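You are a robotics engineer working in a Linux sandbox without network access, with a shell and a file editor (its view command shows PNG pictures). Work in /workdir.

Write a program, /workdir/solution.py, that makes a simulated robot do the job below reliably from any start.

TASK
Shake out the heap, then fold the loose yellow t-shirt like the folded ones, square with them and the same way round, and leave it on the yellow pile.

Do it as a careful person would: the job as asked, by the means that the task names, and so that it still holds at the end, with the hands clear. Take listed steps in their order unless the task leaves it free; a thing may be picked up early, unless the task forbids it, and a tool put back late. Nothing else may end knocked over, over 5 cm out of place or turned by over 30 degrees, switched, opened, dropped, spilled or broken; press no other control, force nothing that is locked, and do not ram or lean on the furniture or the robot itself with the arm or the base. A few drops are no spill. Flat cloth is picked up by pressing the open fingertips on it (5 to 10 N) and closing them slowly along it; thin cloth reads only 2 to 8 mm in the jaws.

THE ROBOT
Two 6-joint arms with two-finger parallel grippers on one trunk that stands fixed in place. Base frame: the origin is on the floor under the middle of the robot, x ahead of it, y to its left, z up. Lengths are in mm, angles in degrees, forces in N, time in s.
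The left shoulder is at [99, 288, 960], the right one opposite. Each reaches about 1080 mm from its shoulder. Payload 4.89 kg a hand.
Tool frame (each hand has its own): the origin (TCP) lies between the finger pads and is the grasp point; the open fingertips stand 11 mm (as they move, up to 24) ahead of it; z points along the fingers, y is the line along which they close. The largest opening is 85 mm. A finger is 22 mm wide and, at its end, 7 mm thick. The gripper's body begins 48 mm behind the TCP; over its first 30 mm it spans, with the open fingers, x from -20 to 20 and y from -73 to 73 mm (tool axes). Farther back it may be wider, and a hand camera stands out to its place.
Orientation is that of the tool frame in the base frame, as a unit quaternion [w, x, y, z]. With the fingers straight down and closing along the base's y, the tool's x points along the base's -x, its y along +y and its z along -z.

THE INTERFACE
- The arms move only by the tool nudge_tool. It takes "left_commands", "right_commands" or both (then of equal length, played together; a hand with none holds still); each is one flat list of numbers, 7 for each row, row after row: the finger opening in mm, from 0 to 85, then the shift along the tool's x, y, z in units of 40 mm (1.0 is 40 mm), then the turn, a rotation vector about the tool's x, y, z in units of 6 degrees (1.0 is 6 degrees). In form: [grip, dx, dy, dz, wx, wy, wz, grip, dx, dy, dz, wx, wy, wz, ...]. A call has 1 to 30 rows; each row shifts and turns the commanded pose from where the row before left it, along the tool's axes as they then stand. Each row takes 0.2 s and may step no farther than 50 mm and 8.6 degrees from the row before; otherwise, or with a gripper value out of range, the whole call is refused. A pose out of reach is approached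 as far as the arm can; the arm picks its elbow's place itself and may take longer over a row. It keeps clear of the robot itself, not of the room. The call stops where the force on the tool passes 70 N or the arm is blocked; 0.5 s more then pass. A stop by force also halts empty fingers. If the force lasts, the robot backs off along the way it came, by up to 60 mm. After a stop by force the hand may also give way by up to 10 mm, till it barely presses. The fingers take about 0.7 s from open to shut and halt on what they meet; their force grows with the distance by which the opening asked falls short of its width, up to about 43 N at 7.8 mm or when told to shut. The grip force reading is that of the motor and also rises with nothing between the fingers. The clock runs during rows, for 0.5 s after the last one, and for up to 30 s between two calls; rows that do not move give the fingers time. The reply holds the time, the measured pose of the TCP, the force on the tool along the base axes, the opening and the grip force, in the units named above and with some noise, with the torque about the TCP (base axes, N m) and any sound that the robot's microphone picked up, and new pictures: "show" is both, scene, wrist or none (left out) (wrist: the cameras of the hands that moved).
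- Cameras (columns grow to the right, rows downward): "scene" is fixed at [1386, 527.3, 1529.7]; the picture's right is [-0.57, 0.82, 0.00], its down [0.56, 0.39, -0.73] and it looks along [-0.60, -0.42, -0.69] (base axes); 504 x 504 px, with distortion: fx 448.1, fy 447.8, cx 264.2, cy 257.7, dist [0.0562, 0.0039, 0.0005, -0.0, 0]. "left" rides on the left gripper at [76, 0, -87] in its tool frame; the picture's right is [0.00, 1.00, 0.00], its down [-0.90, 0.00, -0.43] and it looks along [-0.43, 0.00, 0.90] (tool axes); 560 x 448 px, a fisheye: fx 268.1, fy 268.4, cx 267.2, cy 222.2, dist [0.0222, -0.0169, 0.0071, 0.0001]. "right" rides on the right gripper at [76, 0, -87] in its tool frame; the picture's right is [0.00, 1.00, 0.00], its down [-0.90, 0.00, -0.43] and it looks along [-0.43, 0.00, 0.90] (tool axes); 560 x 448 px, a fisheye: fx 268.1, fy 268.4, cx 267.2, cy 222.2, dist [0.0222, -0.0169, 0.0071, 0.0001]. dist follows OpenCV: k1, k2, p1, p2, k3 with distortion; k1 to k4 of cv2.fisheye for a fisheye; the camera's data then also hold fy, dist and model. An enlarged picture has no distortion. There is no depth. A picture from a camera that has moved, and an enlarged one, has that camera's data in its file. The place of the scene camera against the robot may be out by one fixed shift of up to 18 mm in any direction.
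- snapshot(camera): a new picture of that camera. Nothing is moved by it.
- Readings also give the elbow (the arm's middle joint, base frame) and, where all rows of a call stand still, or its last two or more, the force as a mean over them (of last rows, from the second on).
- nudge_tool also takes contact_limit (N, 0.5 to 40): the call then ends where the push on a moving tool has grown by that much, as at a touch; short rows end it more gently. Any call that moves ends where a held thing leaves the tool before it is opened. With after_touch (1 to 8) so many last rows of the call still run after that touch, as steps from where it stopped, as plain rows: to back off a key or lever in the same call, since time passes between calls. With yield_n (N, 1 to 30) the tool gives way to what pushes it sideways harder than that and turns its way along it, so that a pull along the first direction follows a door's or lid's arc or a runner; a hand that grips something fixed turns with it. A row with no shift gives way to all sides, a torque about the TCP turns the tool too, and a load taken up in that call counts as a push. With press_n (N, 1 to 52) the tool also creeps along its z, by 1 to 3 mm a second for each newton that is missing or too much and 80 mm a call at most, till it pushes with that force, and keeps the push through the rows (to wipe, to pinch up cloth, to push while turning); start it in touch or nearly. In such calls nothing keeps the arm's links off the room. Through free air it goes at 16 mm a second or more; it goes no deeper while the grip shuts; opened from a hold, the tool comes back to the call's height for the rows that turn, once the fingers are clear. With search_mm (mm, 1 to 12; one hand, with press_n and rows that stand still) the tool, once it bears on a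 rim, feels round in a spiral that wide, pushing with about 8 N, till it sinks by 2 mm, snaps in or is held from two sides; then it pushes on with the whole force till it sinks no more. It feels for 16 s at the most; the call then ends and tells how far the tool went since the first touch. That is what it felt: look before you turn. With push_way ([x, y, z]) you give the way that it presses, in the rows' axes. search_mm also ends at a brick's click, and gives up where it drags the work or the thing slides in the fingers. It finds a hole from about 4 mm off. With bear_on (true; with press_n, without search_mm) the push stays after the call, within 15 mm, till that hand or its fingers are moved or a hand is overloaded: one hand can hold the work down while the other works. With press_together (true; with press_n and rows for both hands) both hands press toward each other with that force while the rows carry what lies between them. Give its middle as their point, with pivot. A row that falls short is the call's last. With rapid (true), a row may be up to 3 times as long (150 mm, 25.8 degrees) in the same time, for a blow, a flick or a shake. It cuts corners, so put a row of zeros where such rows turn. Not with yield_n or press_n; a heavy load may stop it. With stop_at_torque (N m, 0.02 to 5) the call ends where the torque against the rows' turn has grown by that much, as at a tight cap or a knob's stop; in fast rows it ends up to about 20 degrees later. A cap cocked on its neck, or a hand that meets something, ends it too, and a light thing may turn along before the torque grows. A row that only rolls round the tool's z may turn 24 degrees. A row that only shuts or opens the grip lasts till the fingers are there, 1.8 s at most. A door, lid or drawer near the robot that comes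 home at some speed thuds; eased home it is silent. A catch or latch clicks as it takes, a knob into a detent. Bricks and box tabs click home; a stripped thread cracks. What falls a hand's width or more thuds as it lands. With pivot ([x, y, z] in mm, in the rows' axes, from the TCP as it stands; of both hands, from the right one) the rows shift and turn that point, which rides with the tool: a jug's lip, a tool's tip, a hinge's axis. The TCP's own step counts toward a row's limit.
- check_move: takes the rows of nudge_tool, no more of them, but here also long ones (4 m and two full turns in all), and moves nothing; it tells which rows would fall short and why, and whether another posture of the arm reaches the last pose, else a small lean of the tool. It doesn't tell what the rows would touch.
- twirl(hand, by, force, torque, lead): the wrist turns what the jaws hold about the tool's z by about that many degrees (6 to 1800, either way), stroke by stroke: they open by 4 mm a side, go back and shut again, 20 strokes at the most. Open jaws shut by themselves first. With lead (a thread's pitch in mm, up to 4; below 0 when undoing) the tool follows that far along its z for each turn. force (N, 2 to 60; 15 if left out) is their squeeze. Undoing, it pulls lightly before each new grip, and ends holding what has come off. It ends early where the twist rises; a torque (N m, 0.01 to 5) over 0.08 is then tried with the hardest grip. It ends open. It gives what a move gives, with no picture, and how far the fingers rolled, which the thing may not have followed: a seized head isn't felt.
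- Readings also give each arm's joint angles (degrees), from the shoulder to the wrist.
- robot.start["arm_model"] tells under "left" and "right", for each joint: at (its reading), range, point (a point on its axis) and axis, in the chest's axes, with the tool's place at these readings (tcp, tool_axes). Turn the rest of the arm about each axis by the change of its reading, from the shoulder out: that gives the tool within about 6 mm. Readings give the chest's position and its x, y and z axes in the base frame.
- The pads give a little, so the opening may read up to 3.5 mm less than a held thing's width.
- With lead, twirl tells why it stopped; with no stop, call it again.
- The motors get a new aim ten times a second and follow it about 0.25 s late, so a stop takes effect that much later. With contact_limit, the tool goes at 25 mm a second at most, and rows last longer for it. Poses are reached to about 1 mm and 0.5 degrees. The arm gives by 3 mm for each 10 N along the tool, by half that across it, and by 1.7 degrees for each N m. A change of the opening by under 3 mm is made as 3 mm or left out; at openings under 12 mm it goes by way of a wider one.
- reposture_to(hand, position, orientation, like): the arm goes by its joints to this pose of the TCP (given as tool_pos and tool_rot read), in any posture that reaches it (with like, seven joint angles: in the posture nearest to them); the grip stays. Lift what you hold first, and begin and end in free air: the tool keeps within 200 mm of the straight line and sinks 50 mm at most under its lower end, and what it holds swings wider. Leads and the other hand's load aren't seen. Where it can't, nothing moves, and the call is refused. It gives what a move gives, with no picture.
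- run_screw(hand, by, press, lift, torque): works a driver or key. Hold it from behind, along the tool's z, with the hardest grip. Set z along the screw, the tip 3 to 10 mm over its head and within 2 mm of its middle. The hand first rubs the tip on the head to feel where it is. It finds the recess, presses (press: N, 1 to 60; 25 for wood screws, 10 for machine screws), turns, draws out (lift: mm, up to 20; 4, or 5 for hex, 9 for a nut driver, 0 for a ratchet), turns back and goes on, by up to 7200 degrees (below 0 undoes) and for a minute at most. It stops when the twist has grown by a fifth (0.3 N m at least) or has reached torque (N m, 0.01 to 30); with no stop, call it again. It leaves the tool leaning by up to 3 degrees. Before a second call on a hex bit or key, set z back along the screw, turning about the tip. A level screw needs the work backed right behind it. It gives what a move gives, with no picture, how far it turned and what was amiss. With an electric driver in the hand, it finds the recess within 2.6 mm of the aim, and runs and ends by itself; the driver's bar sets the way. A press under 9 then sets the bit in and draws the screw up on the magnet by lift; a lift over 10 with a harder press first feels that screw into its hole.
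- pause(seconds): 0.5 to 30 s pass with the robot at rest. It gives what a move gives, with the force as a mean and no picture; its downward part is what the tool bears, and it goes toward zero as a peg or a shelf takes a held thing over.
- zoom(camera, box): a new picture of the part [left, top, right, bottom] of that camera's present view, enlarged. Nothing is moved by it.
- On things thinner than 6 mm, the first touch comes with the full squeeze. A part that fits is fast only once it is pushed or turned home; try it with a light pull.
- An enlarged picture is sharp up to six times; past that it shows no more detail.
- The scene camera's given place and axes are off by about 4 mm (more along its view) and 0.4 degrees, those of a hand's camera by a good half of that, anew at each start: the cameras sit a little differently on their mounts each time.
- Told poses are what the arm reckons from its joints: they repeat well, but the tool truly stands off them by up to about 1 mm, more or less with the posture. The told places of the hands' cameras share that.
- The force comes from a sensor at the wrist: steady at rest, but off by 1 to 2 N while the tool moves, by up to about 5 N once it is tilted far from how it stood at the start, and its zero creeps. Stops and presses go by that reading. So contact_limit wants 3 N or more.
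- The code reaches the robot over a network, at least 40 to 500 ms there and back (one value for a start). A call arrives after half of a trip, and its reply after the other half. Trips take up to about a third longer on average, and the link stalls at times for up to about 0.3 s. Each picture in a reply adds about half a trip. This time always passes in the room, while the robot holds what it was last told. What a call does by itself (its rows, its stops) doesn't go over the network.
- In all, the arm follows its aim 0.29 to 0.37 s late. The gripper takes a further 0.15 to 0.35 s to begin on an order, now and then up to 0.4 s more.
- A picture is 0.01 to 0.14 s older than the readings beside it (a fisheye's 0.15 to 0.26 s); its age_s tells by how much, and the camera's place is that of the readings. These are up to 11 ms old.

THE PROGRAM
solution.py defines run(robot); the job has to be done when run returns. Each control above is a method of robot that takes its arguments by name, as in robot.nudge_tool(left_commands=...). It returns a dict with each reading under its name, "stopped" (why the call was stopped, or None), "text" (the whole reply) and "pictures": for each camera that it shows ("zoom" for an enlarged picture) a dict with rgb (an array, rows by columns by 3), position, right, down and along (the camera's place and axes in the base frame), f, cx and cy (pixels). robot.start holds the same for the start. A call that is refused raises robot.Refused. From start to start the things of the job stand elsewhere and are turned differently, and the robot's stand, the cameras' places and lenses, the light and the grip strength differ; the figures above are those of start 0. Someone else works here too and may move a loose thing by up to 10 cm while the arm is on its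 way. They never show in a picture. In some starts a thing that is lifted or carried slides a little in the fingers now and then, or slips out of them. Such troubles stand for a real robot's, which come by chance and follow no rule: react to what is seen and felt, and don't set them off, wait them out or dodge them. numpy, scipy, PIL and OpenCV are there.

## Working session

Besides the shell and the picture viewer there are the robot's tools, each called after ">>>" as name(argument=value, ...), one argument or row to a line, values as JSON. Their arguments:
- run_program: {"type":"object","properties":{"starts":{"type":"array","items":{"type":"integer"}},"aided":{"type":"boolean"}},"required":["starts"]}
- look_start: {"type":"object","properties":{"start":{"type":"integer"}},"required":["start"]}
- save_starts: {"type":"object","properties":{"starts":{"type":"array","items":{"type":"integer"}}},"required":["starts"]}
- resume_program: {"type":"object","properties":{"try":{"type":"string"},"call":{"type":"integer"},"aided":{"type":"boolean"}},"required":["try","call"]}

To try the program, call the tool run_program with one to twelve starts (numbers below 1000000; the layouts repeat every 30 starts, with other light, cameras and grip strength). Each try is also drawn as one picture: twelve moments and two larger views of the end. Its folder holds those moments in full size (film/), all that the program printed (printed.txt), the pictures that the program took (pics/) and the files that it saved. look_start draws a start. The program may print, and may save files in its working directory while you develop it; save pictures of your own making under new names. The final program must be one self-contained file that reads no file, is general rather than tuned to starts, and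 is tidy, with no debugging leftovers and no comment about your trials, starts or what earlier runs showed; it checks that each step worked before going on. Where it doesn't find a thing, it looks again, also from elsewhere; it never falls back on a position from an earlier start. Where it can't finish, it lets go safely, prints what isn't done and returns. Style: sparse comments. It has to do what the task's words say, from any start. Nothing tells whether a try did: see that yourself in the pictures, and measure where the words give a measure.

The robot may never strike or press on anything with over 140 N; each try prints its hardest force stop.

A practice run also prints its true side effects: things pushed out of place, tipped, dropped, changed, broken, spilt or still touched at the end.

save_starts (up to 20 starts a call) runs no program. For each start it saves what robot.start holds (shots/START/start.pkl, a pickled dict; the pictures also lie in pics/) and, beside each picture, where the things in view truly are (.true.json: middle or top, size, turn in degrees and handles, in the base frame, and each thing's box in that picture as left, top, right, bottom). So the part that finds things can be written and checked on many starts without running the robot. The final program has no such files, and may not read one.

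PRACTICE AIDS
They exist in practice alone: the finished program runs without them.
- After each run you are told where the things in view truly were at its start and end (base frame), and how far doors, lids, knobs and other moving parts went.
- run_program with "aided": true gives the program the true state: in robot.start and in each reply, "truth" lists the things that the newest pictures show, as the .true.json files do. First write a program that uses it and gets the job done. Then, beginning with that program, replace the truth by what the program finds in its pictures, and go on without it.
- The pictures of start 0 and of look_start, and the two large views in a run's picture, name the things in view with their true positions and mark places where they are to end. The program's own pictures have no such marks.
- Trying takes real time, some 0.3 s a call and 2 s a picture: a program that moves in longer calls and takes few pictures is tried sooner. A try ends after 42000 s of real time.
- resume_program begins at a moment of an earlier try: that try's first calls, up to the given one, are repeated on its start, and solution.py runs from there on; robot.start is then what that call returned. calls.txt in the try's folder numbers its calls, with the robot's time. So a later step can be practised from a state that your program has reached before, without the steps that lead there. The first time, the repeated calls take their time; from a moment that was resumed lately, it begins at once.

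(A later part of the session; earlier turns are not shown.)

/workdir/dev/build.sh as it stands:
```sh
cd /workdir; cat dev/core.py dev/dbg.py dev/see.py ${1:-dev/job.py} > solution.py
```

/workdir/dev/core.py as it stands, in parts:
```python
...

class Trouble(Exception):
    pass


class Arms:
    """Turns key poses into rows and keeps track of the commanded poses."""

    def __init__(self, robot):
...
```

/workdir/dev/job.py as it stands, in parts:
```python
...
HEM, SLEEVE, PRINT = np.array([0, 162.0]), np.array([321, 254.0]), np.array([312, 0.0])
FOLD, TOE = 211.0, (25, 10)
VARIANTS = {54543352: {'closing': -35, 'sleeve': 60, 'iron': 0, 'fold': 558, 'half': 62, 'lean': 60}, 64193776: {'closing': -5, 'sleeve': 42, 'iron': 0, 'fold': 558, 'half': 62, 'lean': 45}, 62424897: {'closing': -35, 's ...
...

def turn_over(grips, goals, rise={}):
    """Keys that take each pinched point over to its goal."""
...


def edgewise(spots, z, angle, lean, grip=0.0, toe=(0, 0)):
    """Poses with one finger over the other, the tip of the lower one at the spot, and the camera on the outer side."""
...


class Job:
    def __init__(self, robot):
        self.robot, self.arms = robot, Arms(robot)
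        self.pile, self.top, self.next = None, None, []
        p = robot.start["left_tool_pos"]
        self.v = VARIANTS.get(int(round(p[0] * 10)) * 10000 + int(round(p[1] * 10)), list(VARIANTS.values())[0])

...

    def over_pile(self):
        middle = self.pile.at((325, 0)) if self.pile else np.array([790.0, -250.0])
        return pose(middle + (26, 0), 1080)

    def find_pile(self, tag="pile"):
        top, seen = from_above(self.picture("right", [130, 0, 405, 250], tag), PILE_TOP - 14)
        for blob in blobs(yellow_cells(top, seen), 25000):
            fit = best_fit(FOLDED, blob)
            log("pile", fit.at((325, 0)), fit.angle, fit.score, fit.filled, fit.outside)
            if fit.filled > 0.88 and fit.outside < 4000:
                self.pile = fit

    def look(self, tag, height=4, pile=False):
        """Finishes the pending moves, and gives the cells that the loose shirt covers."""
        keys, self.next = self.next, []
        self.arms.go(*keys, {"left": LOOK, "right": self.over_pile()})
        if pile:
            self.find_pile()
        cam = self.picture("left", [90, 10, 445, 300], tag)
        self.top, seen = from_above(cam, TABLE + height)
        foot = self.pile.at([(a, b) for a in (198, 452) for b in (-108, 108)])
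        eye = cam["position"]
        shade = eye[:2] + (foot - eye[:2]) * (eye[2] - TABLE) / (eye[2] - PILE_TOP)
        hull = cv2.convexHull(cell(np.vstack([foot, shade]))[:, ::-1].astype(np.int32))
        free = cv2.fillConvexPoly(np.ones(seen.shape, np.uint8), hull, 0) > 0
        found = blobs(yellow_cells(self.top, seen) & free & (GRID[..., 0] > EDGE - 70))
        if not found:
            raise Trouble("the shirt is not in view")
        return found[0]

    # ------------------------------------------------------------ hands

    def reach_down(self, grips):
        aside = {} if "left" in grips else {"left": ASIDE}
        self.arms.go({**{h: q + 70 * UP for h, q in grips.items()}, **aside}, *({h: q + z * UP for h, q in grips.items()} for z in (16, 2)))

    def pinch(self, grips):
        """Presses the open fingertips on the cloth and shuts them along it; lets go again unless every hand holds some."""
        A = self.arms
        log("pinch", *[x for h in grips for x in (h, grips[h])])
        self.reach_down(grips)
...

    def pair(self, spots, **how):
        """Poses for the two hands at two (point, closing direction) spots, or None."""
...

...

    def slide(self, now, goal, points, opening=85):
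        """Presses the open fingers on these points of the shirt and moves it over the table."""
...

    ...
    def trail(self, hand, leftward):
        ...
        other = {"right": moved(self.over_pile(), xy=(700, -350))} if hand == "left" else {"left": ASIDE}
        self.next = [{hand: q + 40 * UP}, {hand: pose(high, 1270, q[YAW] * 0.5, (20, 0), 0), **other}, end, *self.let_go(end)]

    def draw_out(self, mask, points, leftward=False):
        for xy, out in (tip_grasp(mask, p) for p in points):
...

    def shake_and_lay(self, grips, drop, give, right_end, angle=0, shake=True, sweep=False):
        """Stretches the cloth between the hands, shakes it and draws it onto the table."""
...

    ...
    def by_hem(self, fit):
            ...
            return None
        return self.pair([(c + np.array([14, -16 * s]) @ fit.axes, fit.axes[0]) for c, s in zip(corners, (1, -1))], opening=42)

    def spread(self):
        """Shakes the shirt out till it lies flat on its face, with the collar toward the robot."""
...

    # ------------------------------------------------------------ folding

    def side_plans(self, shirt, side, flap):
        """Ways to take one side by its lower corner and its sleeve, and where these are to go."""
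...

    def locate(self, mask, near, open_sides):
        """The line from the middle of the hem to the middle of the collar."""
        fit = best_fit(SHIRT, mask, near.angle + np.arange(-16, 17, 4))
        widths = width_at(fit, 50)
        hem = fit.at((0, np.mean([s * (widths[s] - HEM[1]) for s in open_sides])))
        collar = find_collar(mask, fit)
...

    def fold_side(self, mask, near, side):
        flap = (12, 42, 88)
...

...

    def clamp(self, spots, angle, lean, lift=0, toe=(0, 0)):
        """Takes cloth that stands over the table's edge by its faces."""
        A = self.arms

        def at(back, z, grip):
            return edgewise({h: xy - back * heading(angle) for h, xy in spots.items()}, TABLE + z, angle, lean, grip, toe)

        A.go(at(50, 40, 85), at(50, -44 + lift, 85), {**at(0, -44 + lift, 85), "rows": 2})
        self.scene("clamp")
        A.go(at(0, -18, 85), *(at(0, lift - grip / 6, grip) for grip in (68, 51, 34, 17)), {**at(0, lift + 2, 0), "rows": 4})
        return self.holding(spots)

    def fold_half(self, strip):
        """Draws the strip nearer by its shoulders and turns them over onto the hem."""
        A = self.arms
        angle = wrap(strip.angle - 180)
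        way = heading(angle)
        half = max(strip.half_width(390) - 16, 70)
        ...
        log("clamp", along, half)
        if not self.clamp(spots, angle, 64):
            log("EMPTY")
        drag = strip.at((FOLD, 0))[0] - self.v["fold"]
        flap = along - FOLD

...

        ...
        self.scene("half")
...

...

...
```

View /tmp/a.png

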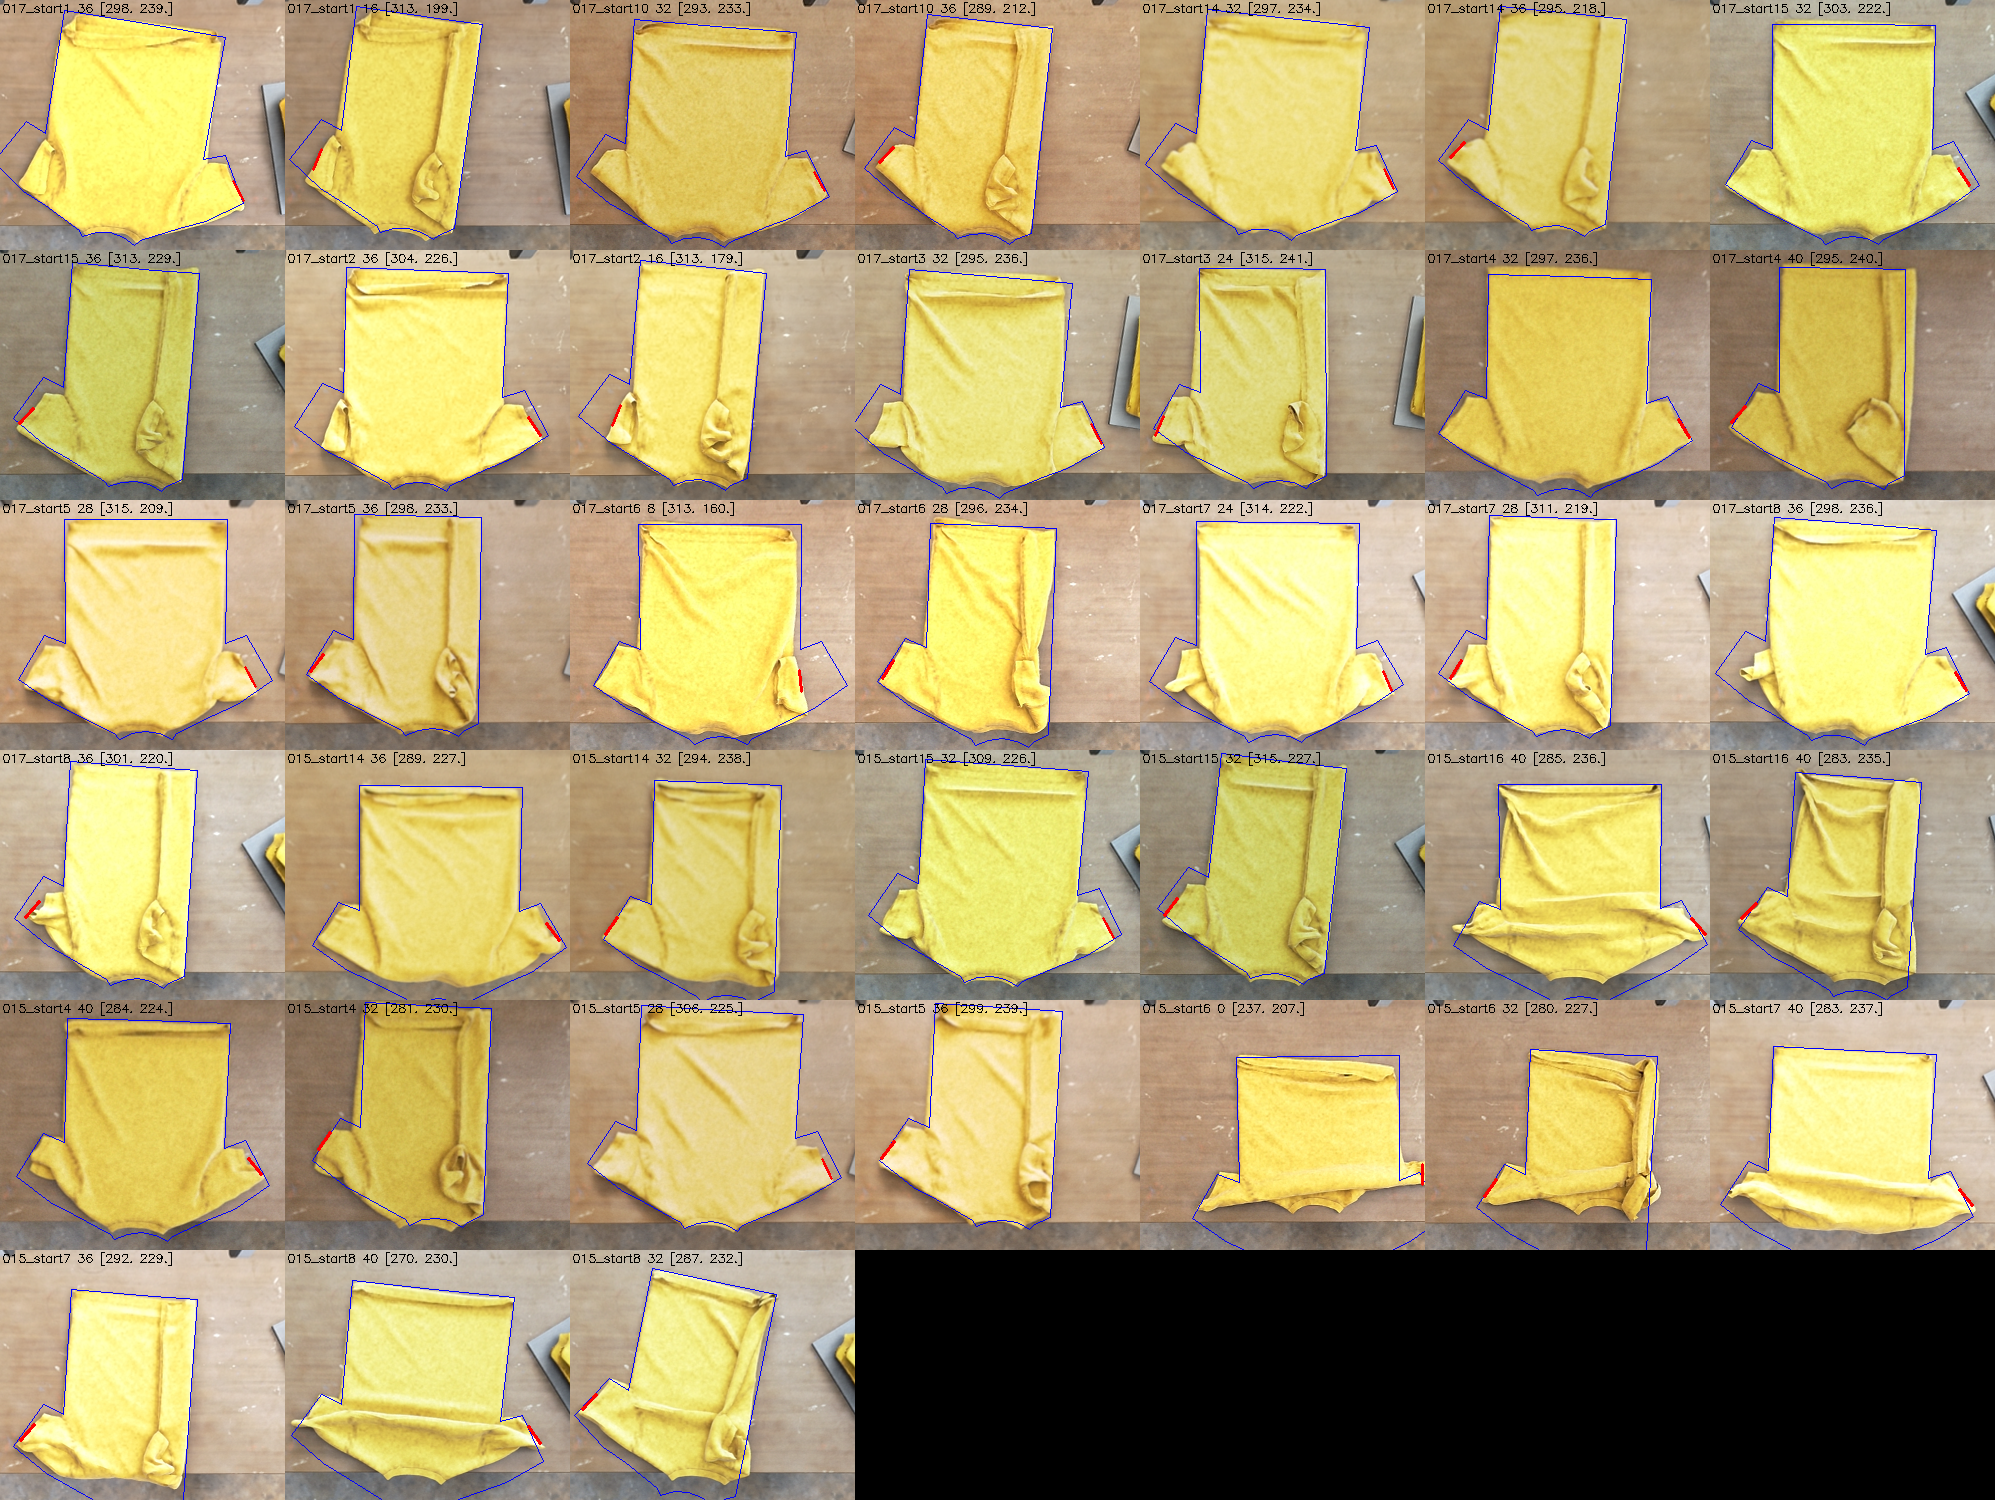

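```bash
cd /workdir; python - <<'E'
s=open('dev/job.py').read()
def rep(a,b,n=1):
    global s
    assert s.count(a)>=1,a
    s=s.replace(a,b)
def between(a,b,new):
    global s
    i=s.index(a); j=s.index(b,i) if b else len(s)
    s=s[:i]+new+s[j:]
rep('FOLD, TOE = 211.0, (25, 10)','FOLD, HALF_WIDTH, TOE = 217.0, 87.0, (25, 10)\nATTEMPTS = 1')
between('def turn_over','def edgewise','''def turn_over(hand, q, goal, yaw, lean, rise=0):
    """Poses that take a pinched point over to its goal."""
    start = tips(q)[:2]
    height = max(norm(goal - start) / 2, rise)
    return [tips_at(hand, start + on * (goal - start), TABLE + 4 + 10 * on + height * up, q[YAW] + on * yaw, q[4:6] + on * (lean - q[4:6]))
            for on, up in arc(12)]


''')
rep('''        self.pile, self.top, self.next = None, None, []
''','''        self.pile, self.top, self.next, self.stacked = None, None, [], None
''')
between('    def over_pile','    # ------------------------------------------------------------ hands','''    def over_pile(self):
        middle = self.pile.at((325, 0)) if self.pile else np.array([790.0, -250.0])
        return pose(middle + (26, 0), 1080)

    def find_pile(self):
        for elsewhere in (None, (780, -400), (850, -180), (720, -150)):
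            if elsewhere:
                self.arms.go({"right": pose(elsewhere, 1120)})
            top, seen = from_above(self.picture("right", [130, 0, 405, 250], "pile"), PILE_TOP - 14)
            for blob in blobs(yellow_cells(top, seen), 25000):
                fit = best_fit(FOLDED, blob)
                log("pile", fit.at((325, 0)), fit.angle, fit.score, fit.filled, fit.outside)
                if fit.filled > 0.88 and fit.outside < 2500:
                    fit.grey, spot = find_print(top, blob, fit.at(PRINT))
                    fit.spot, self.pile = fit.local(spot), fit
                    log("pile print", fit.grey, fit.spot)
                    return
        raise Trouble("the pile was not found")

    def look(self, tag, height=4, pile=False):
        """Finishes the pending moves, and gives the cells that the loose shirt covers."""
        keys, self.next = self.next, []
        self.arms.go(*keys, {"left": LOOK, "right": self.over_pile()})
        if pile:
            self.find_pile()
        foot = self.pile.at([(a, b) for a in (198, 452) for b in (-108, 108)])
        for elsewhere in (None, (850, 420), (900, 100)):
            if elsewhere:
                self.arms.go({"left": moved(LOOK, xy=elsewhere)})
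            cam = self.picture("left", [90, 10, 445, 300], tag)
            self.top, seen = from_above(cam, TABLE + height)
            eye = cam["position"]
            shade = eye[:2] + (foot - eye[:2]) * (eye[2] - TABLE) / (eye[2] - PILE_TOP)
            hull = cv2.convexHull(cell(np.vstack([foot, shade]))[:, ::-1].astype(np.int32))
            free = cv2.fillConvexPoly(np.ones(seen.shape, np.uint8), hull, 0) > 0
            for blob in blobs(yellow_cells(self.top, seen) & free & (GRID[..., 0] > EDGE - 70)):
                return blob
        raise Trouble("the shirt was not found")

''')
between('    def pair(','    def slide','''    def pair(self, spots, opening):
        """Poses for the two hands at two (point, closing direction) spots, or None."""
        spots = sorted(spots, key=lambda s: -s[0][1])
        for order in [spots, spots[::-1]] if spots[0][0][1] - spots[1][0][1] < 100 else [spots]:
            grips = {h: pinch_pose(h, xy, TABLE, closing, opening) for h, (xy, closing) in zip(HANDS, order)}
            if all(q is not None and tips(q)[0] > EDGE + 15 for q in grips.values()) and apart(grips):
                return grips
        return None

    def tip_pair(self, mask, points, opening=60):
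        if any(p is None for p in points):
            return None
        return self.pair([(xy, across(out)) for xy, out in (tip_grasp(mask, p, 0.4 * opening) for p in points)], opening)

''')
between('    def draw_out','    def shake_and_lay','''    def draw_out(self, mask, points, opening=60, leftward=False):
        for xy, out in (tip_grasp(mask, p, 0.4 * opening) for p in points):
            q = pinch_pose("left", xy, TABLE, across(out), opening)
            if q is not None and xy[0] > EDGE + 15:
                if self.pinch({"left": q}):
                    self.trail("left", leftward)
                    return True
                return False
        raise Trouble("the shirt is out of reach")

''')
rep('''for c, s in zip(corners, (1, -1))], opening=42)''','''for c, s in zip(corners, (1, -1))], 42)''')
between('    def spread','    # ------------------------------------------------------------ folding','''    def by_ends(self, mask, opening):
        edge = cv2.convexHull(outline(mask & ON_TABLE).astype(np.float32))[:, 0]
        far = np.linalg.norm(edge[:, None] - edge[None], axis=2)
        return far.max() > 330 and self.tip_pair(mask, edge[list(np.unravel_index(far.argmax(), far.shape))], opening)

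    def by_corner(self, mask):
        """One end of cloth that was held across its diagonal, and the corner that hung lowest."""
        edge = outline(mask & ON_TABLE)
        low = min(sharp_tips(mask)[:5], key=lambda p: p[0])
        for end in sorted(edge[[edge[:, 1].argmin(), edge[:, 1].argmax()]], key=lambda p: -norm(p - low)):
            grips = norm(end - low) > 200 and self.tip_pair(mask, [end, low], 42)
            if grips:
                return grips
        return None

    def spread(self):
        """Shakes the shirt out till it lies flat on its face, with the collar toward the robot."""
        last = None
        for turn in range(9):
            mask = self.look("spread", pile=turn == 0)
            fit, place = best_fit(SHIRT, mask), self.work_place()
            known, opening = fit.score > 370, 60 if turn < 2 else 45
            sleeves = [sleeve_tip(fit, s) for s in (1, -1)]
            grey = find_print(self.top, mask, fit.at(PRINT))[0]
            log("fit", fit.origin, fit.angle, fit.score, fit.filled, fit.outside, "sleeves", np.array([0 if p is None else abs(fit.local(p)[1]) for p in sleeves]), "print", grey, "last", last)
            if known and fit.filled > 0.75 and abs(wrap(fit.angle - 176)) < 20:
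                if grey > 250:
                    log("step swap")
                    last = self.draw_out(mask, [p for p in sleeves[::-1] if p is not None], 45) and "trail"
                    continue
                body = [w for along in (60, 120, 180) for w in width_at(fit, along).values()]
                log("body", np.array(body))
                if min(body) > 140 and max(body) < 178 and norm(fit.origin - place.origin) < 45:
                    return fit
            if turn > 6:
                break
            hem = known and last != "hem" and self.by_hem(fit)
            arms = known and last != "sleeves" and self.tip_pair(mask, sleeves)
            farthest = last == "trail" and self.by_ends(mask, opening)
            corner = last == "ends" and self.by_corner(mask)
            if hem:
                log("step hem")
                last = self.shake_and_lay(hem, 420, 25, place.at((27, 143)), place.angle - 180, False, True) and "hem"
            elif arms:
                log("step sleeves")
                last = self.shake_and_lay(arms, 320, 70, (935, 0)) and "sleeves"
            elif farthest:
                log("step ends")
                last = self.shake_and_lay(farthest, 300, 130, (910, 0)) and "ends"
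            elif corner:
                log("step corner")
                last = self.shake_and_lay(corner, 400, 130, (960, 0)) and "corner"
            else:
                log("step trail")
                points, leftward = sharp_tips(mask), False
                if last in ("ends", "sleeves", "corner"):
                    points = sorted(points[:4], key=lambda p: p[0])
                    leftward = points[0][1] > GRID[mask][:, 1].mean()
                last = self.draw_out(mask, points, opening, leftward) and "trail"
        raise Setback("the shirt would not lie flat")

''')
between('    def side_plans','    def locate','''    def sleeve_plans(self, shirt, side, width):
        """Ways to take a sleeve: the pinch, its goal, and the hand's turn and lean there."""
        if self.v["mode"] == "Z":
            pts = mirrored(shirt.local(GRID[shirt.mask & ON_TABLE]), side)
            pts = pts[(pts[:, 0] > 245) & (pts[:, 0] < 365)]
            for inward, closing in ((26, -5), (26, -35), (42, -35)) if side > 0 else ((26, 30), (42, 30), (56, 30)):
                u = pts[:, 1].max() - inward
                patch = np.array([np.median(pts[np.abs(pts[:, 1] - u) < 6, 0]), u])
                goal = np.array([(patch[0] + 345) / 2, 2 * (width + (35 if side > 0 else 43)) - u])
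                for tilt in (20, 28, 36):
                    q = pinch_pose("right", shirt.at(mirrored(patch, side)), TABLE, heading(shirt.angle + side * closing), 42, tilt, 36)
                    if q is not None:
                        log("try", patch, goal, tilt)
                        yield q, shirt.at(mirrored(goal, side)), 0, q[4:6] if side < 0 else 28 * heading(50)
            return
        point, slant = sleeve_edge(shirt, side)
        closing, loop = (slant + 90, 17) if side > 0 else (slant, 28)
        turn = -2 * side * slant * self.v["turn"]
        for inset in (12 if side > 0 else self.v["inset"], 24, 40):
            patch = point - inset * heading(slant + 90)
            goal = np.array([patch[0], 2 * (width + loop) - patch[1]])
            for tilt in (12, 20, 28, 36):
                q = pinch_pose("right", shirt.at(mirrored(patch, side)), TABLE, heading(shirt.angle + side * closing), 42, tilt, 36)
                if q is not None:
                    log("try", patch, goal, tilt, "slant", slant)
                    yield q, shirt.at(mirrored(goal, side)), turn, 25 * heading(28) if side > 0 else self.v["tilt"] * heading(q[YAW] + turn)

    def side_plan(self, shirt, side, width, inset, opening):
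        """The pinches at one side's lower corner and sleeve, and the keys that turn it over."""
        along = max(ends(shirt.mask, shirt)[0] + 28, (shirt.origin[0] - 990) * (side > 0))
        corner = width_at(shirt, along)[side] - inset
        left = pinch_pose("left", shirt.at(mirrored((along, corner), side)), TABLE, shirt.axes[1], opening, most_tilt=36, strict=3)
        if left is None:
            return None, None
        travel = (96 if side > 0 else 82) - 2.8 * (inset - 12)
        hem = turn_over("left", left, shirt.at(mirrored((along, corner - travel), side)), 0, left[4:6])
        for right, goal, turn, lean in self.sleeve_plans(shirt, side, width):
            grips = {"left": left, "right": right}
            rows = [dict(zip(HANDS, row)) for row in zip(hem, turn_over("right", right, goal, turn, lean, 80))]
            if apart(grips) and apart(rows[-1]) and min(map(arms_gap, rows)) > 14:
                log("plan", min(map(arms_gap, rows)), rows[-1]["right"])
                return grips, rows
        return None, None

''')
rep('''    def locate(self, mask, near, open_sides):''','''    def locate(self, mask, near, side):''')
rep('''fit = best_fit(SHIRT, mask, near.angle + np.arange(-16, 17, 4))''','''fit = best_fit(SHIRT if side > 0 else ONE_SIDE_IN, mask, near.angle + np.arange(-16, 17, 4))''')
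rep('for s in open_sides])))','for s in {side, -1}])))')
between('    def fold_side(','    def clamp(','''    def check(self, good, otherwise):
        log("CHECK", otherwise, "ok" if good else "FAILED")
        if not good and ATTEMPTS > 1:
            raise Setback(otherwise)

    def fold_side(self, mask, near, side):
        bite = (12, 42)
        for _ in range(3):
            shirt = self.locate(mask, near, side)
            width = HALF_WIDTH if side > 0 else np.clip(2 * HALF_WIDTH - width_at(shirt, 330)[1], 80, 92)
            grips, rows = self.side_plan(shirt, side, width, *bite)
            if grips is None:
                goal = Place((shirt.origin[0] - 40, shirt.origin[1] if side > 0 else 140), 179)
                self.slide(shirt, goal, {"left": (300, -100), "right": (300, 100)} if side > 0 else {"left": (50, 50), "right": (320, 50)}, 50)
            elif self.pinch(grips):
                end = rows[-1]
                self.next = [{h: self.arms.at[h] + 5 * UP for h in HANDS}, *rows]
                if self.v["sweep"]:
                    end = {h: moved(q, grip=42) for h, q in end.items()}
                    q = end["right"] - 3 * UP
                    on = moved(q, xy=q[:2] + 36 * heading(shirt.angle - side * 120))
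                    self.next += [{**end, "right": q, "rows": 3}, {"right": on, "rows": 2}, {"left": end["left"] + 70 * UP, "right": on + 70 * UP}]
                else:
                    self.next += self.let_go(end, 42)
                return shirt
            else:
                bite = (24, 60)
            mask = self.look("again")
        raise Setback("a side would not turn over")

    def fold_sides(self, fit):
        """Folds both sides in, and pushes the strip's shoulders over the table's edge."""
        shirt = self.fold_side(fit.mask, fit, 1)
        strip = self.fold_side(self.look("side"), shirt, -1)
        hem = ends(strip.mask, strip)[0]
        for turn in range(4):
            mask = self.look("strip", 8)
            strip = Band(mask, strip, 40, 370)
            strip.origin = strip.at((ends(mask, strip)[0] - hem, 0))
            point, beyond = strip.sticks_out()
            short = (strip.origin[0] - EDGE) / -strip.axes[0][0] - 378
            collar = find_collar(mask, strip) if turn == 0 else None
            log("strip", strip.origin, strip.angle, strip.half_width(30), strip.half_width(370), "out", strip.local(point), beyond, "short", short,
                "collar", collar is not None and strip.local(collar), [[round(w) for w in width_at(strip, a).values()] for a in (30, 100, 200, 300, 370)])
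            self.check(75 < strip.half_width(320) < 101 and beyond < 20, "the sides do not lie straight")
            if -14 < short < 9:
                return strip
            self.slide(strip, Place(strip.at((short + 8 * np.sign(short), 0)), strip.angle), {"left": (345 - 0.3 * short if short > 0 else 100, 0)})
        raise Setback("the shirt would not slide")

''')
between('    def clamp(','    def fold_half','''    def clamp(self, spots, angle, lean, lift=0, toe=(0, 0)):
        """Takes cloth that stands over the table's edge by its faces; lets go again unless both hands hold some."""
        A = self.arms

        def at(back, z, grip):
            return edgewise({h: xy - back * heading(angle) for h, xy in spots.items()}, TABLE + z, angle, lean, grip, toe)

        A.go(at(50, 40, 85), at(50, -44 + lift, 85), {**at(0, -44 + lift, 85), "rows": 2})
        self.scene("clamp")
        closing = [at(0, -18, 85), *(at(0, lift - grip / 6, grip) for grip in (68, 51, 34, 17))]
        A.go(*closing, {**at(0, lift + 2, 0), "rows": 4})
        if not self.holding(spots):
            log("EMPTY")
            self.next = [*closing[::-1], at(60, -30, 85), at(60, 90, 85)]
        return self.holding(spots)

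''')
rep('''        if not self.clamp(spots, angle, 64):
            log("EMPTY")
        drag = strip.at((FOLD, 0))[0] - self.v["fold"]
''','''        if not self.clamp(spots, angle, 64):
            raise Setback("the shoulders were missed")
        drag = strip.at((FOLD, 0))[0] - (EDGE - 40)
''')
rep('''        self.scene("half")
''','')
rep('''        return Place(strip.at((2 * FOLD + drag, 0)), angle)
''','''        return Place(strip.at((FOLD + drag, 0)), angle)
''')
between('    def find_packet',None,'''    def find_packet(self, packet):
        """The folded shirt, from the middle of its fold, once that stands over the table's edge."""
        for _ in range(3):
            mask = self.look("half", 16, pile=True)
            packet = Band(mask, Place(packet.at((ends(mask, packet, 70)[0], 0)), packet.angle), 20, 165)
            start, stop = ends(mask, packet, 70)
            packet.origin, packet.length = packet.at((start, 0)), np.clip(stop - start, 210, 245)
            grey, spot = find_print(self.top, mask, packet.at((100, 0)))
            off = packet.local(spot) - self.pile.spot + (211, 0)
            log("packet", packet.origin, packet.angle, "length", stop - start, "width", 2 * packet.half_width(30), 2 * packet.half_width(190), "out", packet.sticks_out()[1], "print", grey / self.pile.grey, off)
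            self.check(grey > 0.5 * self.pile.grey and abs(off[0]) < 25 and abs(off[1]) < 18 and 80 < packet.half_width(130) < 103 and packet.sticks_out()[1] < 16, "the folded shirt is not neat")
            short = max(packet.at((0, s * 70))[0] for s in (1, -1)) - (EDGE - 39)
            if short < 16:
                return packet
            self.slide(packet, Place(packet.at((-short - 6, 0)), packet.angle), {"left": (65 + 0.25 * short, 0)})
        raise Setback("the folded shirt would not slide")

    def stack(self, packet):
        """Carries the folded shirt by the corners of its fold and draws it onto the pile."""
        A = self.arms
        half = np.clip(packet.half_width(30) - 18, 62, 76)
        deep = min(34, *((EDGE - 13 - packet.at((0, s * half))[0]) / packet.axes[0][0] for s in (1, -1)))
        log("deep", deep, half)

        def held(place, on, z, lean, grip=0.0):
            return edgewise({h: place.at((deep + on, SIDE[h] * half)) for h in HANDS}, z, wrap(place.angle), lean, grip, TOE)

        if not self.clamp({h: packet.at((deep, SIDE[h] * half)) for h in HANDS}, packet.angle, 58, 10, TOE):
            raise Setback("the fold was missed")
        goal = Place(self.pile.at((340 - packet.length / 2, 0)), wrap(self.pile.angle))
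        slant = np.interp(goal.angle, (0, 20), (74, 60))
        far = max(on for on in range(120, 225, 5) if on == 120 or arm_shape("left", held(goal, on, PILE_TOP + 210, slant)["left"])[0] < REACH - 6)
        A.go(held(packet, 25, TABLE + 100, 58), held(packet, 110, TABLE + 210, 58), held(packet, 130, PILE_TOP + 230, 58))
        if not self.holding(HANDS):
            down = held(packet, 200, TABLE + 60, 40)
            self.next = [down, *self.let_go(down, 60, -60 * packet.axes[0])]
            raise Setback("the folded shirt slipped")
        self.stacked = goal
        A.go(held(goal, far, PILE_TOP + 220, slant), held(goal, far, PILE_TOP + 190, slant), held(goal, 60, PILE_TOP + 80, 64), held(goal, 20, PILE_TOP + 30, 60), held(goal, 0, PILE_TOP + 16, 45))
        A.go({**held(goal, 0, PILE_TOP + 13, 45, 32), "rows": 4}, held(goal, -45, PILE_TOP + 13, 45, 32), held(goal, -50, PILE_TOP + 110, 45, 32), {"left": LOOK, "right": self.over_pile()})

    def check_pile(self):
        top, seen = from_above(self.picture("right", [130, 0, 405, 250], "end"), PILE_TOP + 14)
        self.scene_of("end", self.pile.at((325, 0)), 70)
        for mask in blobs(yellow_cells(top, seen), 25000)[:1]:
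            edge = self.pile.local(outline(mask)) - (325.5, 0)
            grey, spot = find_print(top, mask, self.pile.at(PRINT))
            off = self.pile.local(spot) - self.pile.spot
            log("end", edge.min(0) + (114.5, 94.5), edge.max(0) - (114.5, 94.5), "print", grey / self.pile.grey, off)
            self.check(grey > 0.5 * self.pile.grey and norm(off) < 20 and np.all(np.abs(edge) < (137, 117)), "the shirt does not lie square on the pile")

    def take_off_pile(self):
        q = pinch_pose("right", self.stacked.at((40, 0)), PILE_TOP + 8, self.stacked.axes[1])
        if self.pinch({"right": q}):
            self.next = [{"right": self.arms.at["right"] + 250 * UP}]
            self.trail("right", True)
            self.stacked = None

    def run(self):
        log("variant", self.v)
        for attempt in range(ATTEMPTS):
            try:
                if self.stacked:
                    self.take_off_pile()
                self.stack(self.find_packet(self.fold_half(self.fold_sides(self.spread()))))
                self.check_pile()
                return
            except Setback as e:
                log("SETBACK", e)
                why = e
        raise Trouble(why)


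def run(robot):
    try:
        Job(robot).run()
    except Trouble as e:
        print("not done:", e)
''')
rep('''        self.next = [{hand: q + 40 * UP}, {hand: pose(high''','''        self.next = [{hand: q + (40 if tips(q)[2] < TABLE + 30 else 250) * UP}, {hand: pose(high''')
rep('''            self.next = [{"right": self.arms.at["right"] + 250 * UP}]
''','')
open('dev/job.py','w').write(s)
c=open('dev/core.py').read()
c=c.replace('''class Trouble(Exception):
    pass
''','''class Trouble(Exception):
    """The job cannot be finished."""


class Setback(Exception):
    """The shirt has to be shaken out and folded again."""
''')
open('dev/core.py','w').write(c)
E
cat dev/setvar.py; cat > dev/var13.py <<'E'
import sys; sys.path.insert(0,'/workdir/dev')
from setvar import setvar
starts=[1,2,4,3,5,6,7,8,10,14,15,17]
V=[("Z",1,10,20,0),
   ("E",1,10,36,1),
   ("E",1,10,36,0),
   ("E",0.5,10,20,1),
   ("E",1,6,20,1),
   ("Z",1,10,20,0),
   ("E",0.5,6,36,0),
   ("E",1,10,20,1),
   ("Z",1,10,20,1),
   ("E",1,6,36,1),
   ("E",1,10,20,0),
   ("E",0.5,10,36,1)]
setvar(starts,["mode","turn","inset","tilt","sweep"],V)
E
python dev/var13.py; sh dev/build.sh; cat dev/t3.py; sed -n 1,200p dev/mock.py
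```

```text
import pickle,re,sys
def setvar(starts,keys,V):
    key=lambda p:int(round(p[0]*10))*10000+int(round(p[1]*10))
    D={key(pickle.load(open(f'/workdir/shots/{s}/start.pkl','rb'))['left_tool_pos']):dict(zip(keys,v)) for s,v in zip(starts,V)}
    assert len(D)==len(starts)
    s=open('/workdir/dev/job.py').read()
    s=re.sub(r'VARIANTS = .*','VARIANTS = '+repr(D),s); open('/workdir/dev/job.py','w').write(s)
import sys; sys.path.insert(0,'/workdir/dev')
from util import *
from ortho import ortho
S=sol(); out=[]; S.log=lambda *a: out.append(a)
fs=[(1,5),(2,5),(3,5),(6,6),(7,6),(8,5),(10,5),(10,7),(16,8),(4,5),(5,5),(15,5)]
ims=[]
J=S.Job.__new__(S.Job); J.v=dict(closing=-35,sleeve=42)
for s,k in fs:
    f=glob.glob(f'runs/015_start{s}/k{k:02d}_*.pkl')[0]
    d=load_k(f)
    top,seen=S.from_above(d['cam'],744)
    m=S.blobs(S.yellow_cells(top,seen)&(S.GRID[...,1]>-130)&(S.GRID[...,0]>525))[0]
    fit=S.best_fit(S.SHIRT,m)
    sh=J.locate(m,fit,{1,-1})
    im,P=ortho(d,(550,1060,-110,440),mm=1.25,grid=False)
    for u in (93,0,-93): cv2.line(im,P(sh.at((0,u))),P(sh.at((424,u))),(0,128,0),1)
    for side in (1,-1):
        g,rows=next(J.side_plans(sh,side,(12,42,88)),(None,None))
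        print(s,k,side,None if g is None else [np.round(x).tolist() for x in out[-1][1:]],'hem x %d'%sh.origin[0],round(sh.angle),[w for a in (60,120,180) for w in np.round(list(S.width_at(fit,a).values())).tolist()] if side>0 else '')
        if g:
            for h,q in g.items():
                t=S.tips(q); y=S.frame(q)[:,1]*q[6]/2
                cv2.line(im,P(t-y),P(t+y),(255,0,0),2); cv2.arrowedLine(im,P(t),P(S.tips(rows[-1][h])),(255,0,255),1)
    ims.append(im)
mont(ims,'view/a.png',4,None,['s%d k%d'%x for x in fs])
"""Crude single-layer cloth + kinematic robot, to catch bugs and reach errors."""
import sys, os, pickle, time, importlib.util
import numpy as np, cv2, scipy.sparse as sp
from scipy.spatial.transform import Rotation as Rot
sys.path.insert(0,'/workdir/dev')
import core as C
HALF=np.array([(170,0),(170,290),(215,270),(262,370),(170,420),(70,450),(0,430)],float)
try:
    from shape import HALF
except ImportError: pass
OUT=np.vstack([HALF,HALF[::-1]*[-1,1]])
class Cloth:
    def __init__(s,h=20.):
        U,V=np.meshgrid(np.arange(-15,16)*h,np.arange(0,28)*h,indexing='ij')
        o=OUT.astype(np.float32)
        d=np.array([[cv2.pointPolygonTest(o,(float(u),float(v)),True) for u,v in zip(a,b)] for a,b in zip(U,V)])
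        ins=d>-h*.55
        P=np.stack([U,V],-1)
        dense=np.vstack([np.linspace(a,b,60) for a,b in zip(OUT,np.roll(OUT,-1,0))])
        for i,j in zip(*np.nonzero(ins&(d<h*.45))): P[i,j]=dense[np.argmin(np.linalg.norm(dense-P[i,j],axis=1))]
        idx=-np.ones(U.shape,int); idx[ins]=np.arange(ins.sum()); s.uv=P[ins]
        for c in OUT: s.uv[np.argmin(np.linalg.norm(s.uv-c,axis=1))]=c
        E=[];W=[]
        pad=np.pad(idx,2,constant_values=-1)
        for (a,b),w in (((1,0),1),((0,1),1),((1,1),.3),((1,-1),.3),((2,0),.004),((0,2),.004)):
            o2=pad[2+a:2+a+idx.shape[0],2+b:2+b+idx.shape[1]]; m=(idx>=0)&(o2>=0)
            E+=list(zip(idx[m],o2[m])); W+=[w]*m.sum()
        E=np.array(E); s.W=np.array(W)*4e5; n=len(s.uv)
        s.D=sp.csr_matrix((np.r_[np.ones(len(E)),-np.ones(len(E))],(np.r_[np.arange(len(E)),np.arange(len(E))],E.T.ravel())),shape=(len(E),n))
        s.L0=np.linalg.norm(s.D@s.uv,axis=1); s.DtW=(s.D.T@sp.diags(s.W)).tocsr(); s.K=(s.DtW@s.D).toarray()
        T=[]
        for i in range(idx.shape[0]-1):
            for j in range(idx.shape[1]-1):
                q=[k for k in (idx[i,j],idx[i+1,j],idx[i+1,j+1],idx[i,j+1]) if k>=0]
                if len(q)>=3: T.append(q[:3])
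                if len(q)==4: T.append([q[0],q[2],q[3]])
        s.T=np.array(T); s.x=np.c_[s.uv,np.zeros(n)]; s.v=np.zeros((n,3)); s.pins={}; s.dt=0.01; s.factor(); s.lam=np.zeros((n,3)); s.rise=np.zeros(n)
    def factor(s):
        A=s.K+np.eye(len(s.x))/s.dt**2
        for ids,_ in s.pins.values(): A[ids,ids]+=1e7
        s.Ai=np.linalg.inv(A).astype(np.float64)
    def step(s,tools,floor):
        dt=s.dt; y=s.x+dt*s.v*0.97+[0,0,-9810*dt*dt]; x=y+s.lam; zf=floor(s.x)
        for it in range(4):
            d=s.D@x; d*=(s.L0/np.sqrt((d*d).sum(1)+1e-9))[:,None]
            b=(y+s.lam)/dt**2+s.DtW@d
            for h,(ids,loc) in s.pins.items():
                p,R=tools[h]; b[ids]+=1e7*(p+loc@R.T)
            x=s.Ai@b
            nz=np.maximum(0,s.lam[:,2]+(zf-x[:,2])); t=s.lam[:,:2]-(x-s.x)[:,:2]
            t*=np.minimum(1,0.6*nz/(np.linalg.norm(t,axis=1)+1e-9))[:,None]
            new=np.c_[t,nz]; x=x+(new-s.lam); s.lam=new
        s.v=(x-s.x)/dt; s.x=x
        s.rise=np.maximum(s.rise*0.999,0); s.rise+=dt*(x[:,2]>zf+15)
def seg_dist(a,b,c,d):
    t=np.linspace(0,1,12)[:,None]
    return np.linalg.norm((a+t*(b-a))[:,None]-(c+t*(d-c))[None],axis=2).min()
class Robot:
    class Refused(Exception): pass
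    def __init__(s,start,seed):
        s.rng=np.random.default_rng(seed)
        st=pickle.load(open(f'/workdir/shots/{start}/start.pkl','rb')); s.cams=st['pictures']
        import json
        T=[t for c in ('scene','right') for t in json.load(open(f'/workdir/shots/{start}/pics/000_{c}.true.json'))['things']]
        t=T[0]; s.pile=(np.array(t['top'][:2])+112*C.heading(t['yaw']),t['yaw']+90)
        s.tools={h:(np.array(st[h+'_tool_pos']),C.DOWN.copy()) for h in C.HANDS}; s.g={h:85. for h in C.HANDS}; s.t=0; s.calls=0
        s.c=Cloth(); c=s.c; k=s.rng.integers(len(c.x)); c.x=c.x-c.x[k]+[800,340,1300]+s.rng.normal(0,1,c.x.shape)
        c.pins={'x':(np.array([k]),np.zeros((1,3)))}; c.factor()
        for z in np.r_[np.full(150,1300),np.linspace(1300,780,200)]: c.step({'x':(np.array([800,340,z]),np.eye(3))},s.floor)
        c.pins={}; c.factor()
        for i in range(60): c.step({},s.floor)
        if os.environ.get('FLAT'):
            x0,y0,ang,face=map(float,os.environ['FLAT'].split(',')); a=C.heading(ang)
            c.x=np.c_[np.array([x0,y0])+c.uv[:,1:]*a-face*c.uv[:,:1]*C.across(a),np.full(len(c.x),742.)]; c.v*=0; c.lam*=0
        s.start=s.reply(None,['scene','left','right']); s.film=[]
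    def floor(s,x):
        on=(x[:,0]>597)&(x[:,0]<1400)&(x[:,1]>-580)&(x[:,1]<620)&(x[:,2]>715)
        d=x[:,:2]-s.pile[0]; a=C.heading(s.pile[1])
        pl=(abs(d@a)<115)&(abs(d@C.across(a))<95)&(x[:,2]>770)
        return np.where(pl,790,np.where(on,742,2.))
    def cam(s,name):
        c=dict(s.cams[name])
        if name!='scene':
            p,R=s.tools[name]; c.update(position=p+R@[76,0,-87],right=R@[0,1,0],down=R@[-.902,0,-.431],along=R@[-.431,0,.902])
        return c
    def draw(s,c,shape):
        im=np.full(shape+(3,),(120,115,110),np.uint8)
        def poly(P,col,n=1):
            P=np.array(P,float)
            if n>1: P=np.vstack([np.linspace(a,b,n) for a,b in zip(P,np.roll(P,-1,0))])
            if n==1 and ((P-c['position'])@c['along']).min()<15: return
            if n>1: P=P[(P-c['position'])@c['along']>15]
            if len(P)>2: cv2.fillPoly(im,[np.clip(C.project(c,P)*16,-1e6,1e6).astype(np.int32)],col,cv2.LINE_8,4)
        poly([(597,-580,740),(1400,-580,740),(1400,620,740),(597,620,740)],(165,125,95),30)
        m,a=s.pile[0],C.heading(s.pile[1]); b=C.across(a)
        def rect(l,w,z): return [(*(m+i*l*a+j*w*b),z) for i,j in ((1,1),(1,-1),(-1,-1),(-1,1))]
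        poly(rect(130,110,746),(130,130,135),8)
        for z in (750,765,778): poly([(*(m+(v-325)*a+u*b),z) for v,u in [(211,-90),(211,90),(412,94),(429,62),(440,53),(428,28),(424,0),(428,-28),(440,-53),(429,-62),(412,-94)]],(225,190,45),8)
        for r,o,col in ((42,(0,0),(115,95,85)),(30,(8,-8),(240,235,235))): poly([(*(m+o[0]*a+o[1]*b+r*C.heading(t)),788) for t in range(0,360,20)],col)
        cl=s.c; P=cl.x[cl.T]; N=np.cross(P[:,1]-P[:,0],P[:,2]-P[:,0]); N/=np.linalg.norm(N,axis=1,keepdims=True)+1e-9
        mid=P.mean(1); uv=cl.uv[cl.T].mean(1); fr=((c['position']-mid)*N).sum(1)>0; pr=np.linalg.norm(uv-[0,312],axis=1)
        for k in np.argsort(np.round(mid[:,2]/6)*100+cl.rise[cl.T].mean(1)):
            col=(240,235,235) if fr[k] and pr[k]<28 else (115,95,85) if fr[k] and pr[k]<42 else (225,190,45)
            poly(P[k],tuple(float(v)*(0.75+0.25*abs(N[k,2])) for v in col))
        return cv2.GaussianBlur(im,(3,3),0)
    def reply(s,stopped,cams=()):
        r=dict(stopped=stopped,text='',time=round(s.t,1),pictures={})
        for h,(p,R) in s.tools.items():
            x,y,z,w=Rot.from_matrix(R).as_quat(); held=h in s.c.pins
            r.update({h+'_tool_pos':p.round(1).tolist(),h+'_tool_rot':[w,x,y,z],h+'_ft_force':[0,0,0.],h+'_finger_gap':max(s.g[h],5. if held else 0),h+'_grip_force':28.})
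        for n in cams:
            c=s.cam(n); c['rgb']=s.draw(c,s.cams[n]['rgb'].shape[:2]); r['pictures'][n]=c
        x=s.c.x; near=lambda u:x[np.argmin(np.linalg.norm(s.c.uv-u,axis=1))].round().tolist(); su=HALF[np.argmax(HALF[:,0])]
        r['truth']=[dict(name='yellow t-shirt',own_corners=[near(HALF[0]*[-1,1]),near(HALF[0]),near(su),near(su*[-1,1])],neck=near(HALF[-1]),lies_open=0,top_z=x[:,2].max().round(),centre=x.mean(0).tolist())]
        return r
    def snapshot(s,camera): s.t+=.4; return s.reply(None,[camera])
    def zoom(s,camera,box):
        s.t+=.4; c=s.cam(camera); l,t,r,b=box
        u=(np.array([l,r,l,r,l,r,(l+r)/2,(l+r)/2])-c['cx'])/c['f']; v=(np.array([t,t,b,b,(t+b)/2,(t+b)/2,t,b])-c['cy'])/c['f']
        if camera!='scene': q=np.hypot(u,v); u,v=u*np.tan(q)/q,v*np.tan(q)/q
        f=(560 if camera!='scene' else 504)/max(np.ptp(u),np.ptp(v))
        z={k:c[k] for k in('position','right','down','along')}; z.update(f=f,cx=-u.min()*f,cy=-v.min()*f)
        z['rgb']=s.draw(z,(int(np.ptp(v)*f),int(np.ptp(u)*f))); o=s.reply(None); o['pictures']={'zoom':z}; return o
    def pause(s,seconds):
        for i in range(int(seconds*100)): s.c.step(s.tools,s.floor)
        s.t+=seconds; return s.reply(None)
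    def warn(s,*a): print('WARN t=%.1f'%s.t,*a)
    def nudge_tool(s,left_commands=None,right_commands=None,show=None,rapid=False,contact_limit=None,press_n=None,**kw):
        cmd={h:np.reshape(c,(-1,7)) for h,c in (('left',left_commands),('right',right_commands)) if c is not None}
        n=len(list(cmd.values())[0]); assert 1<=n<=30 and all(len(c)==n for c in cmd.values()); k=3 if rapid else 1; s.calls+=1
        assert not(rapid and press_n)
        for c in cmd.values():
            assert np.linalg.norm(c[:,1:4],axis=1).max()*40<=50*k and np.linalg.norm(c[:,4:],axis=1).max()*6<=8.6*k and c[:,0].min()>=0 and c[:,0].max()<=85,c
        stop=None; said=set(); s.__dict__.setdefault('trace',[]).append((round(s.t,1),[{h:(p.copy(),R.copy()) for h,(p,R) in s.tools.items()}]))
        def warn(key,*a):
            if key not in said: said.add(key); s.warn(key,*a)
        for i in range(n):
            old=dict(s.tools)
            for h,c in cmd.items():
                p,R=old[h]; g=c[i,0]; tipz=(p+C.tip_length(s.g[h])*R[:,2])
                if g<15 and s.g[h]>=15: s.wide=getattr(s,'wide',{}); 
                if g>=s.g[h] and g>15: s.__dict__.setdefault('wide',{})[h]=g
                if g<10 and s.g[h]>=10:
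                    loc=(s.c.x-p)@R; w=s.wide.get(h,85)
                    m=np.nonzero((abs(loc[:,0])<16)&(abs(loc[:,1])<w/2+8)&(loc[:,2]<36)&(loc[:,2]>-30))[0]
                    if len(m):
                        l=loc[m]; l[:,2]=np.minimum(l[:,2],20)-np.maximum(0,15-abs(l[:,1]))*.5; l[:,1]*=.3; s.c.pins[h]=(m,l); s.c.factor()
                if g>15 and h in s.c.pins: del s.c.pins[h]; s.c.factor()
                s.g[h]=g
            for j in range(20):
                for h,c in cmd.items():
                    p,R=old[h]; f=(j+1)/20; s.tools[h]=(p+R@c[i,1:4]*40*f,R@cv2.Rodrigues(np.radians(c[i,4:]*6*f))[0])
                if s.c.pins or abs(s.c.v).max()>8: s.c.step(s.tools,s.floor)
            s.t+=.2; L={}; s.trace[-1][1].append({h:(p.copy(),R.copy()) for h,(p,R) in s.tools.items()})
            for h,(p,R) in s.tools.items():
                lean=C.unit(R[:2,2])*np.degrees(np.arccos(np.clip(-R[2,2],-1,1))); rest=C.frame(C.pose((0,0),0,0,lean)).T@R
                q=C.pose(p,p[2],-C.azimuth(rest[:2,0]),lean); d,j6,line=C.arm_shape(h,q); cam=p+R@[76,0,-87]; L[h]=q
                if d>812 or d<135: warn('reach '+h,round(d),q.round())
                if j6>269: warn('wrist1 '+h,round(j6),q.round())
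                a=C.unit(line[1]-line[2]); j6=np.degrees(np.arctan2(a@R[:,1],-a@R[:,0]))
                if abs(j6)>165: warn('j6 '+h,round(j6),q.round())
                e=C.unit((line[3]-C.ARM_BASE[h])[:2])
                if abs(R[:2,2]@C.across(e))>.93: warn('singular '+h,q.round())
                if cam[2]<775 and cam[0]>570: warn('camera low '+h,q.round())
                tip=p+C.tip_length(s.g[h])*R[:,2]; fl=s.floor(np.array([[*tip[:2],800.]]))[0]-2
                if contact_limit and h in cmd and tip[2]<fl: s.tools[h]=(p+[0,0,fl-tip[2]],R); stop='stopped: the force on the tool changed by as much as was asked'
                elif tip[2]<fl-5: warn('below surface '+h,tip.round())
            if contact_limit and len(s.c.pins)==2:
                (a,_),(b,_)=s.c.pins.values()
                if np.linalg.norm(s.c.x[a].mean(0)-s.c.x[b].mean(0))>np.linalg.norm(s.c.uv[a].mean(0)-s.c.uv[b].mean(0)): stop='stopped: the force on the tool changed by as much as was asked'
            gap=C.arms_gap(L)
            if gap<10: warn('arms close',round(gap),s.tools['left'][0].round(),s.tools['right'][0].round())
            if stop: break
        for j in range(80):
            if s.c.pins or abs(s.c.v).max()>8: s.c.step(s.tools,s.floor)
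        s.t+=.9
        top=dict(position=np.array([300,150,1900.]),right=np.array([0,-1,0.]),down=C.unit([-1,0,-.4]),along=C.unit([.4,0,-1]),f=260,cx=140,cy=110)
        im=s.draw(top,(200,280))
        for h,(p,R) in s.tools.items(): cv2.line(im,*[tuple(C.project(top,v).astype(int)) for v in (p,p-200*R[:,2])],(255,0,0) if h=='left' else (0,0,255),2)
        s.film.append((s.t,im[...,::-1]))
        return s.reply(stop,{'both':['scene',*cmd],'scene':['scene'],'wrist':list(cmd)}.get(show,()))
if __name__=='__main__':
    from mont import mont
    start,seed=int(sys.argv[1]),int(sys.argv[2]); d=f'/workdir/mockrun/{seed}'; os.system(f'rm -rf {d}; mkdir -p {d}'); os.chdir(d)
    spec=importlib.util.spec_from_file_location('sol','/workdir/solution.py'); m=importlib.util.module_from_spec(spec); spec.loader.exec_module(m)
    r=Robot(start,seed); t=time.time()
    try: m.run(r)
    finally:
        pickle.dump(r.trace,open('trace.pkl','wb')); print('sim %.0f s, %d calls, real %.0f'%(r.t,r.calls,time.time()-t)); mont([f for _,f in r.film],'film.png',7,230,['%.0f'%t for t,_ in r.film])
```

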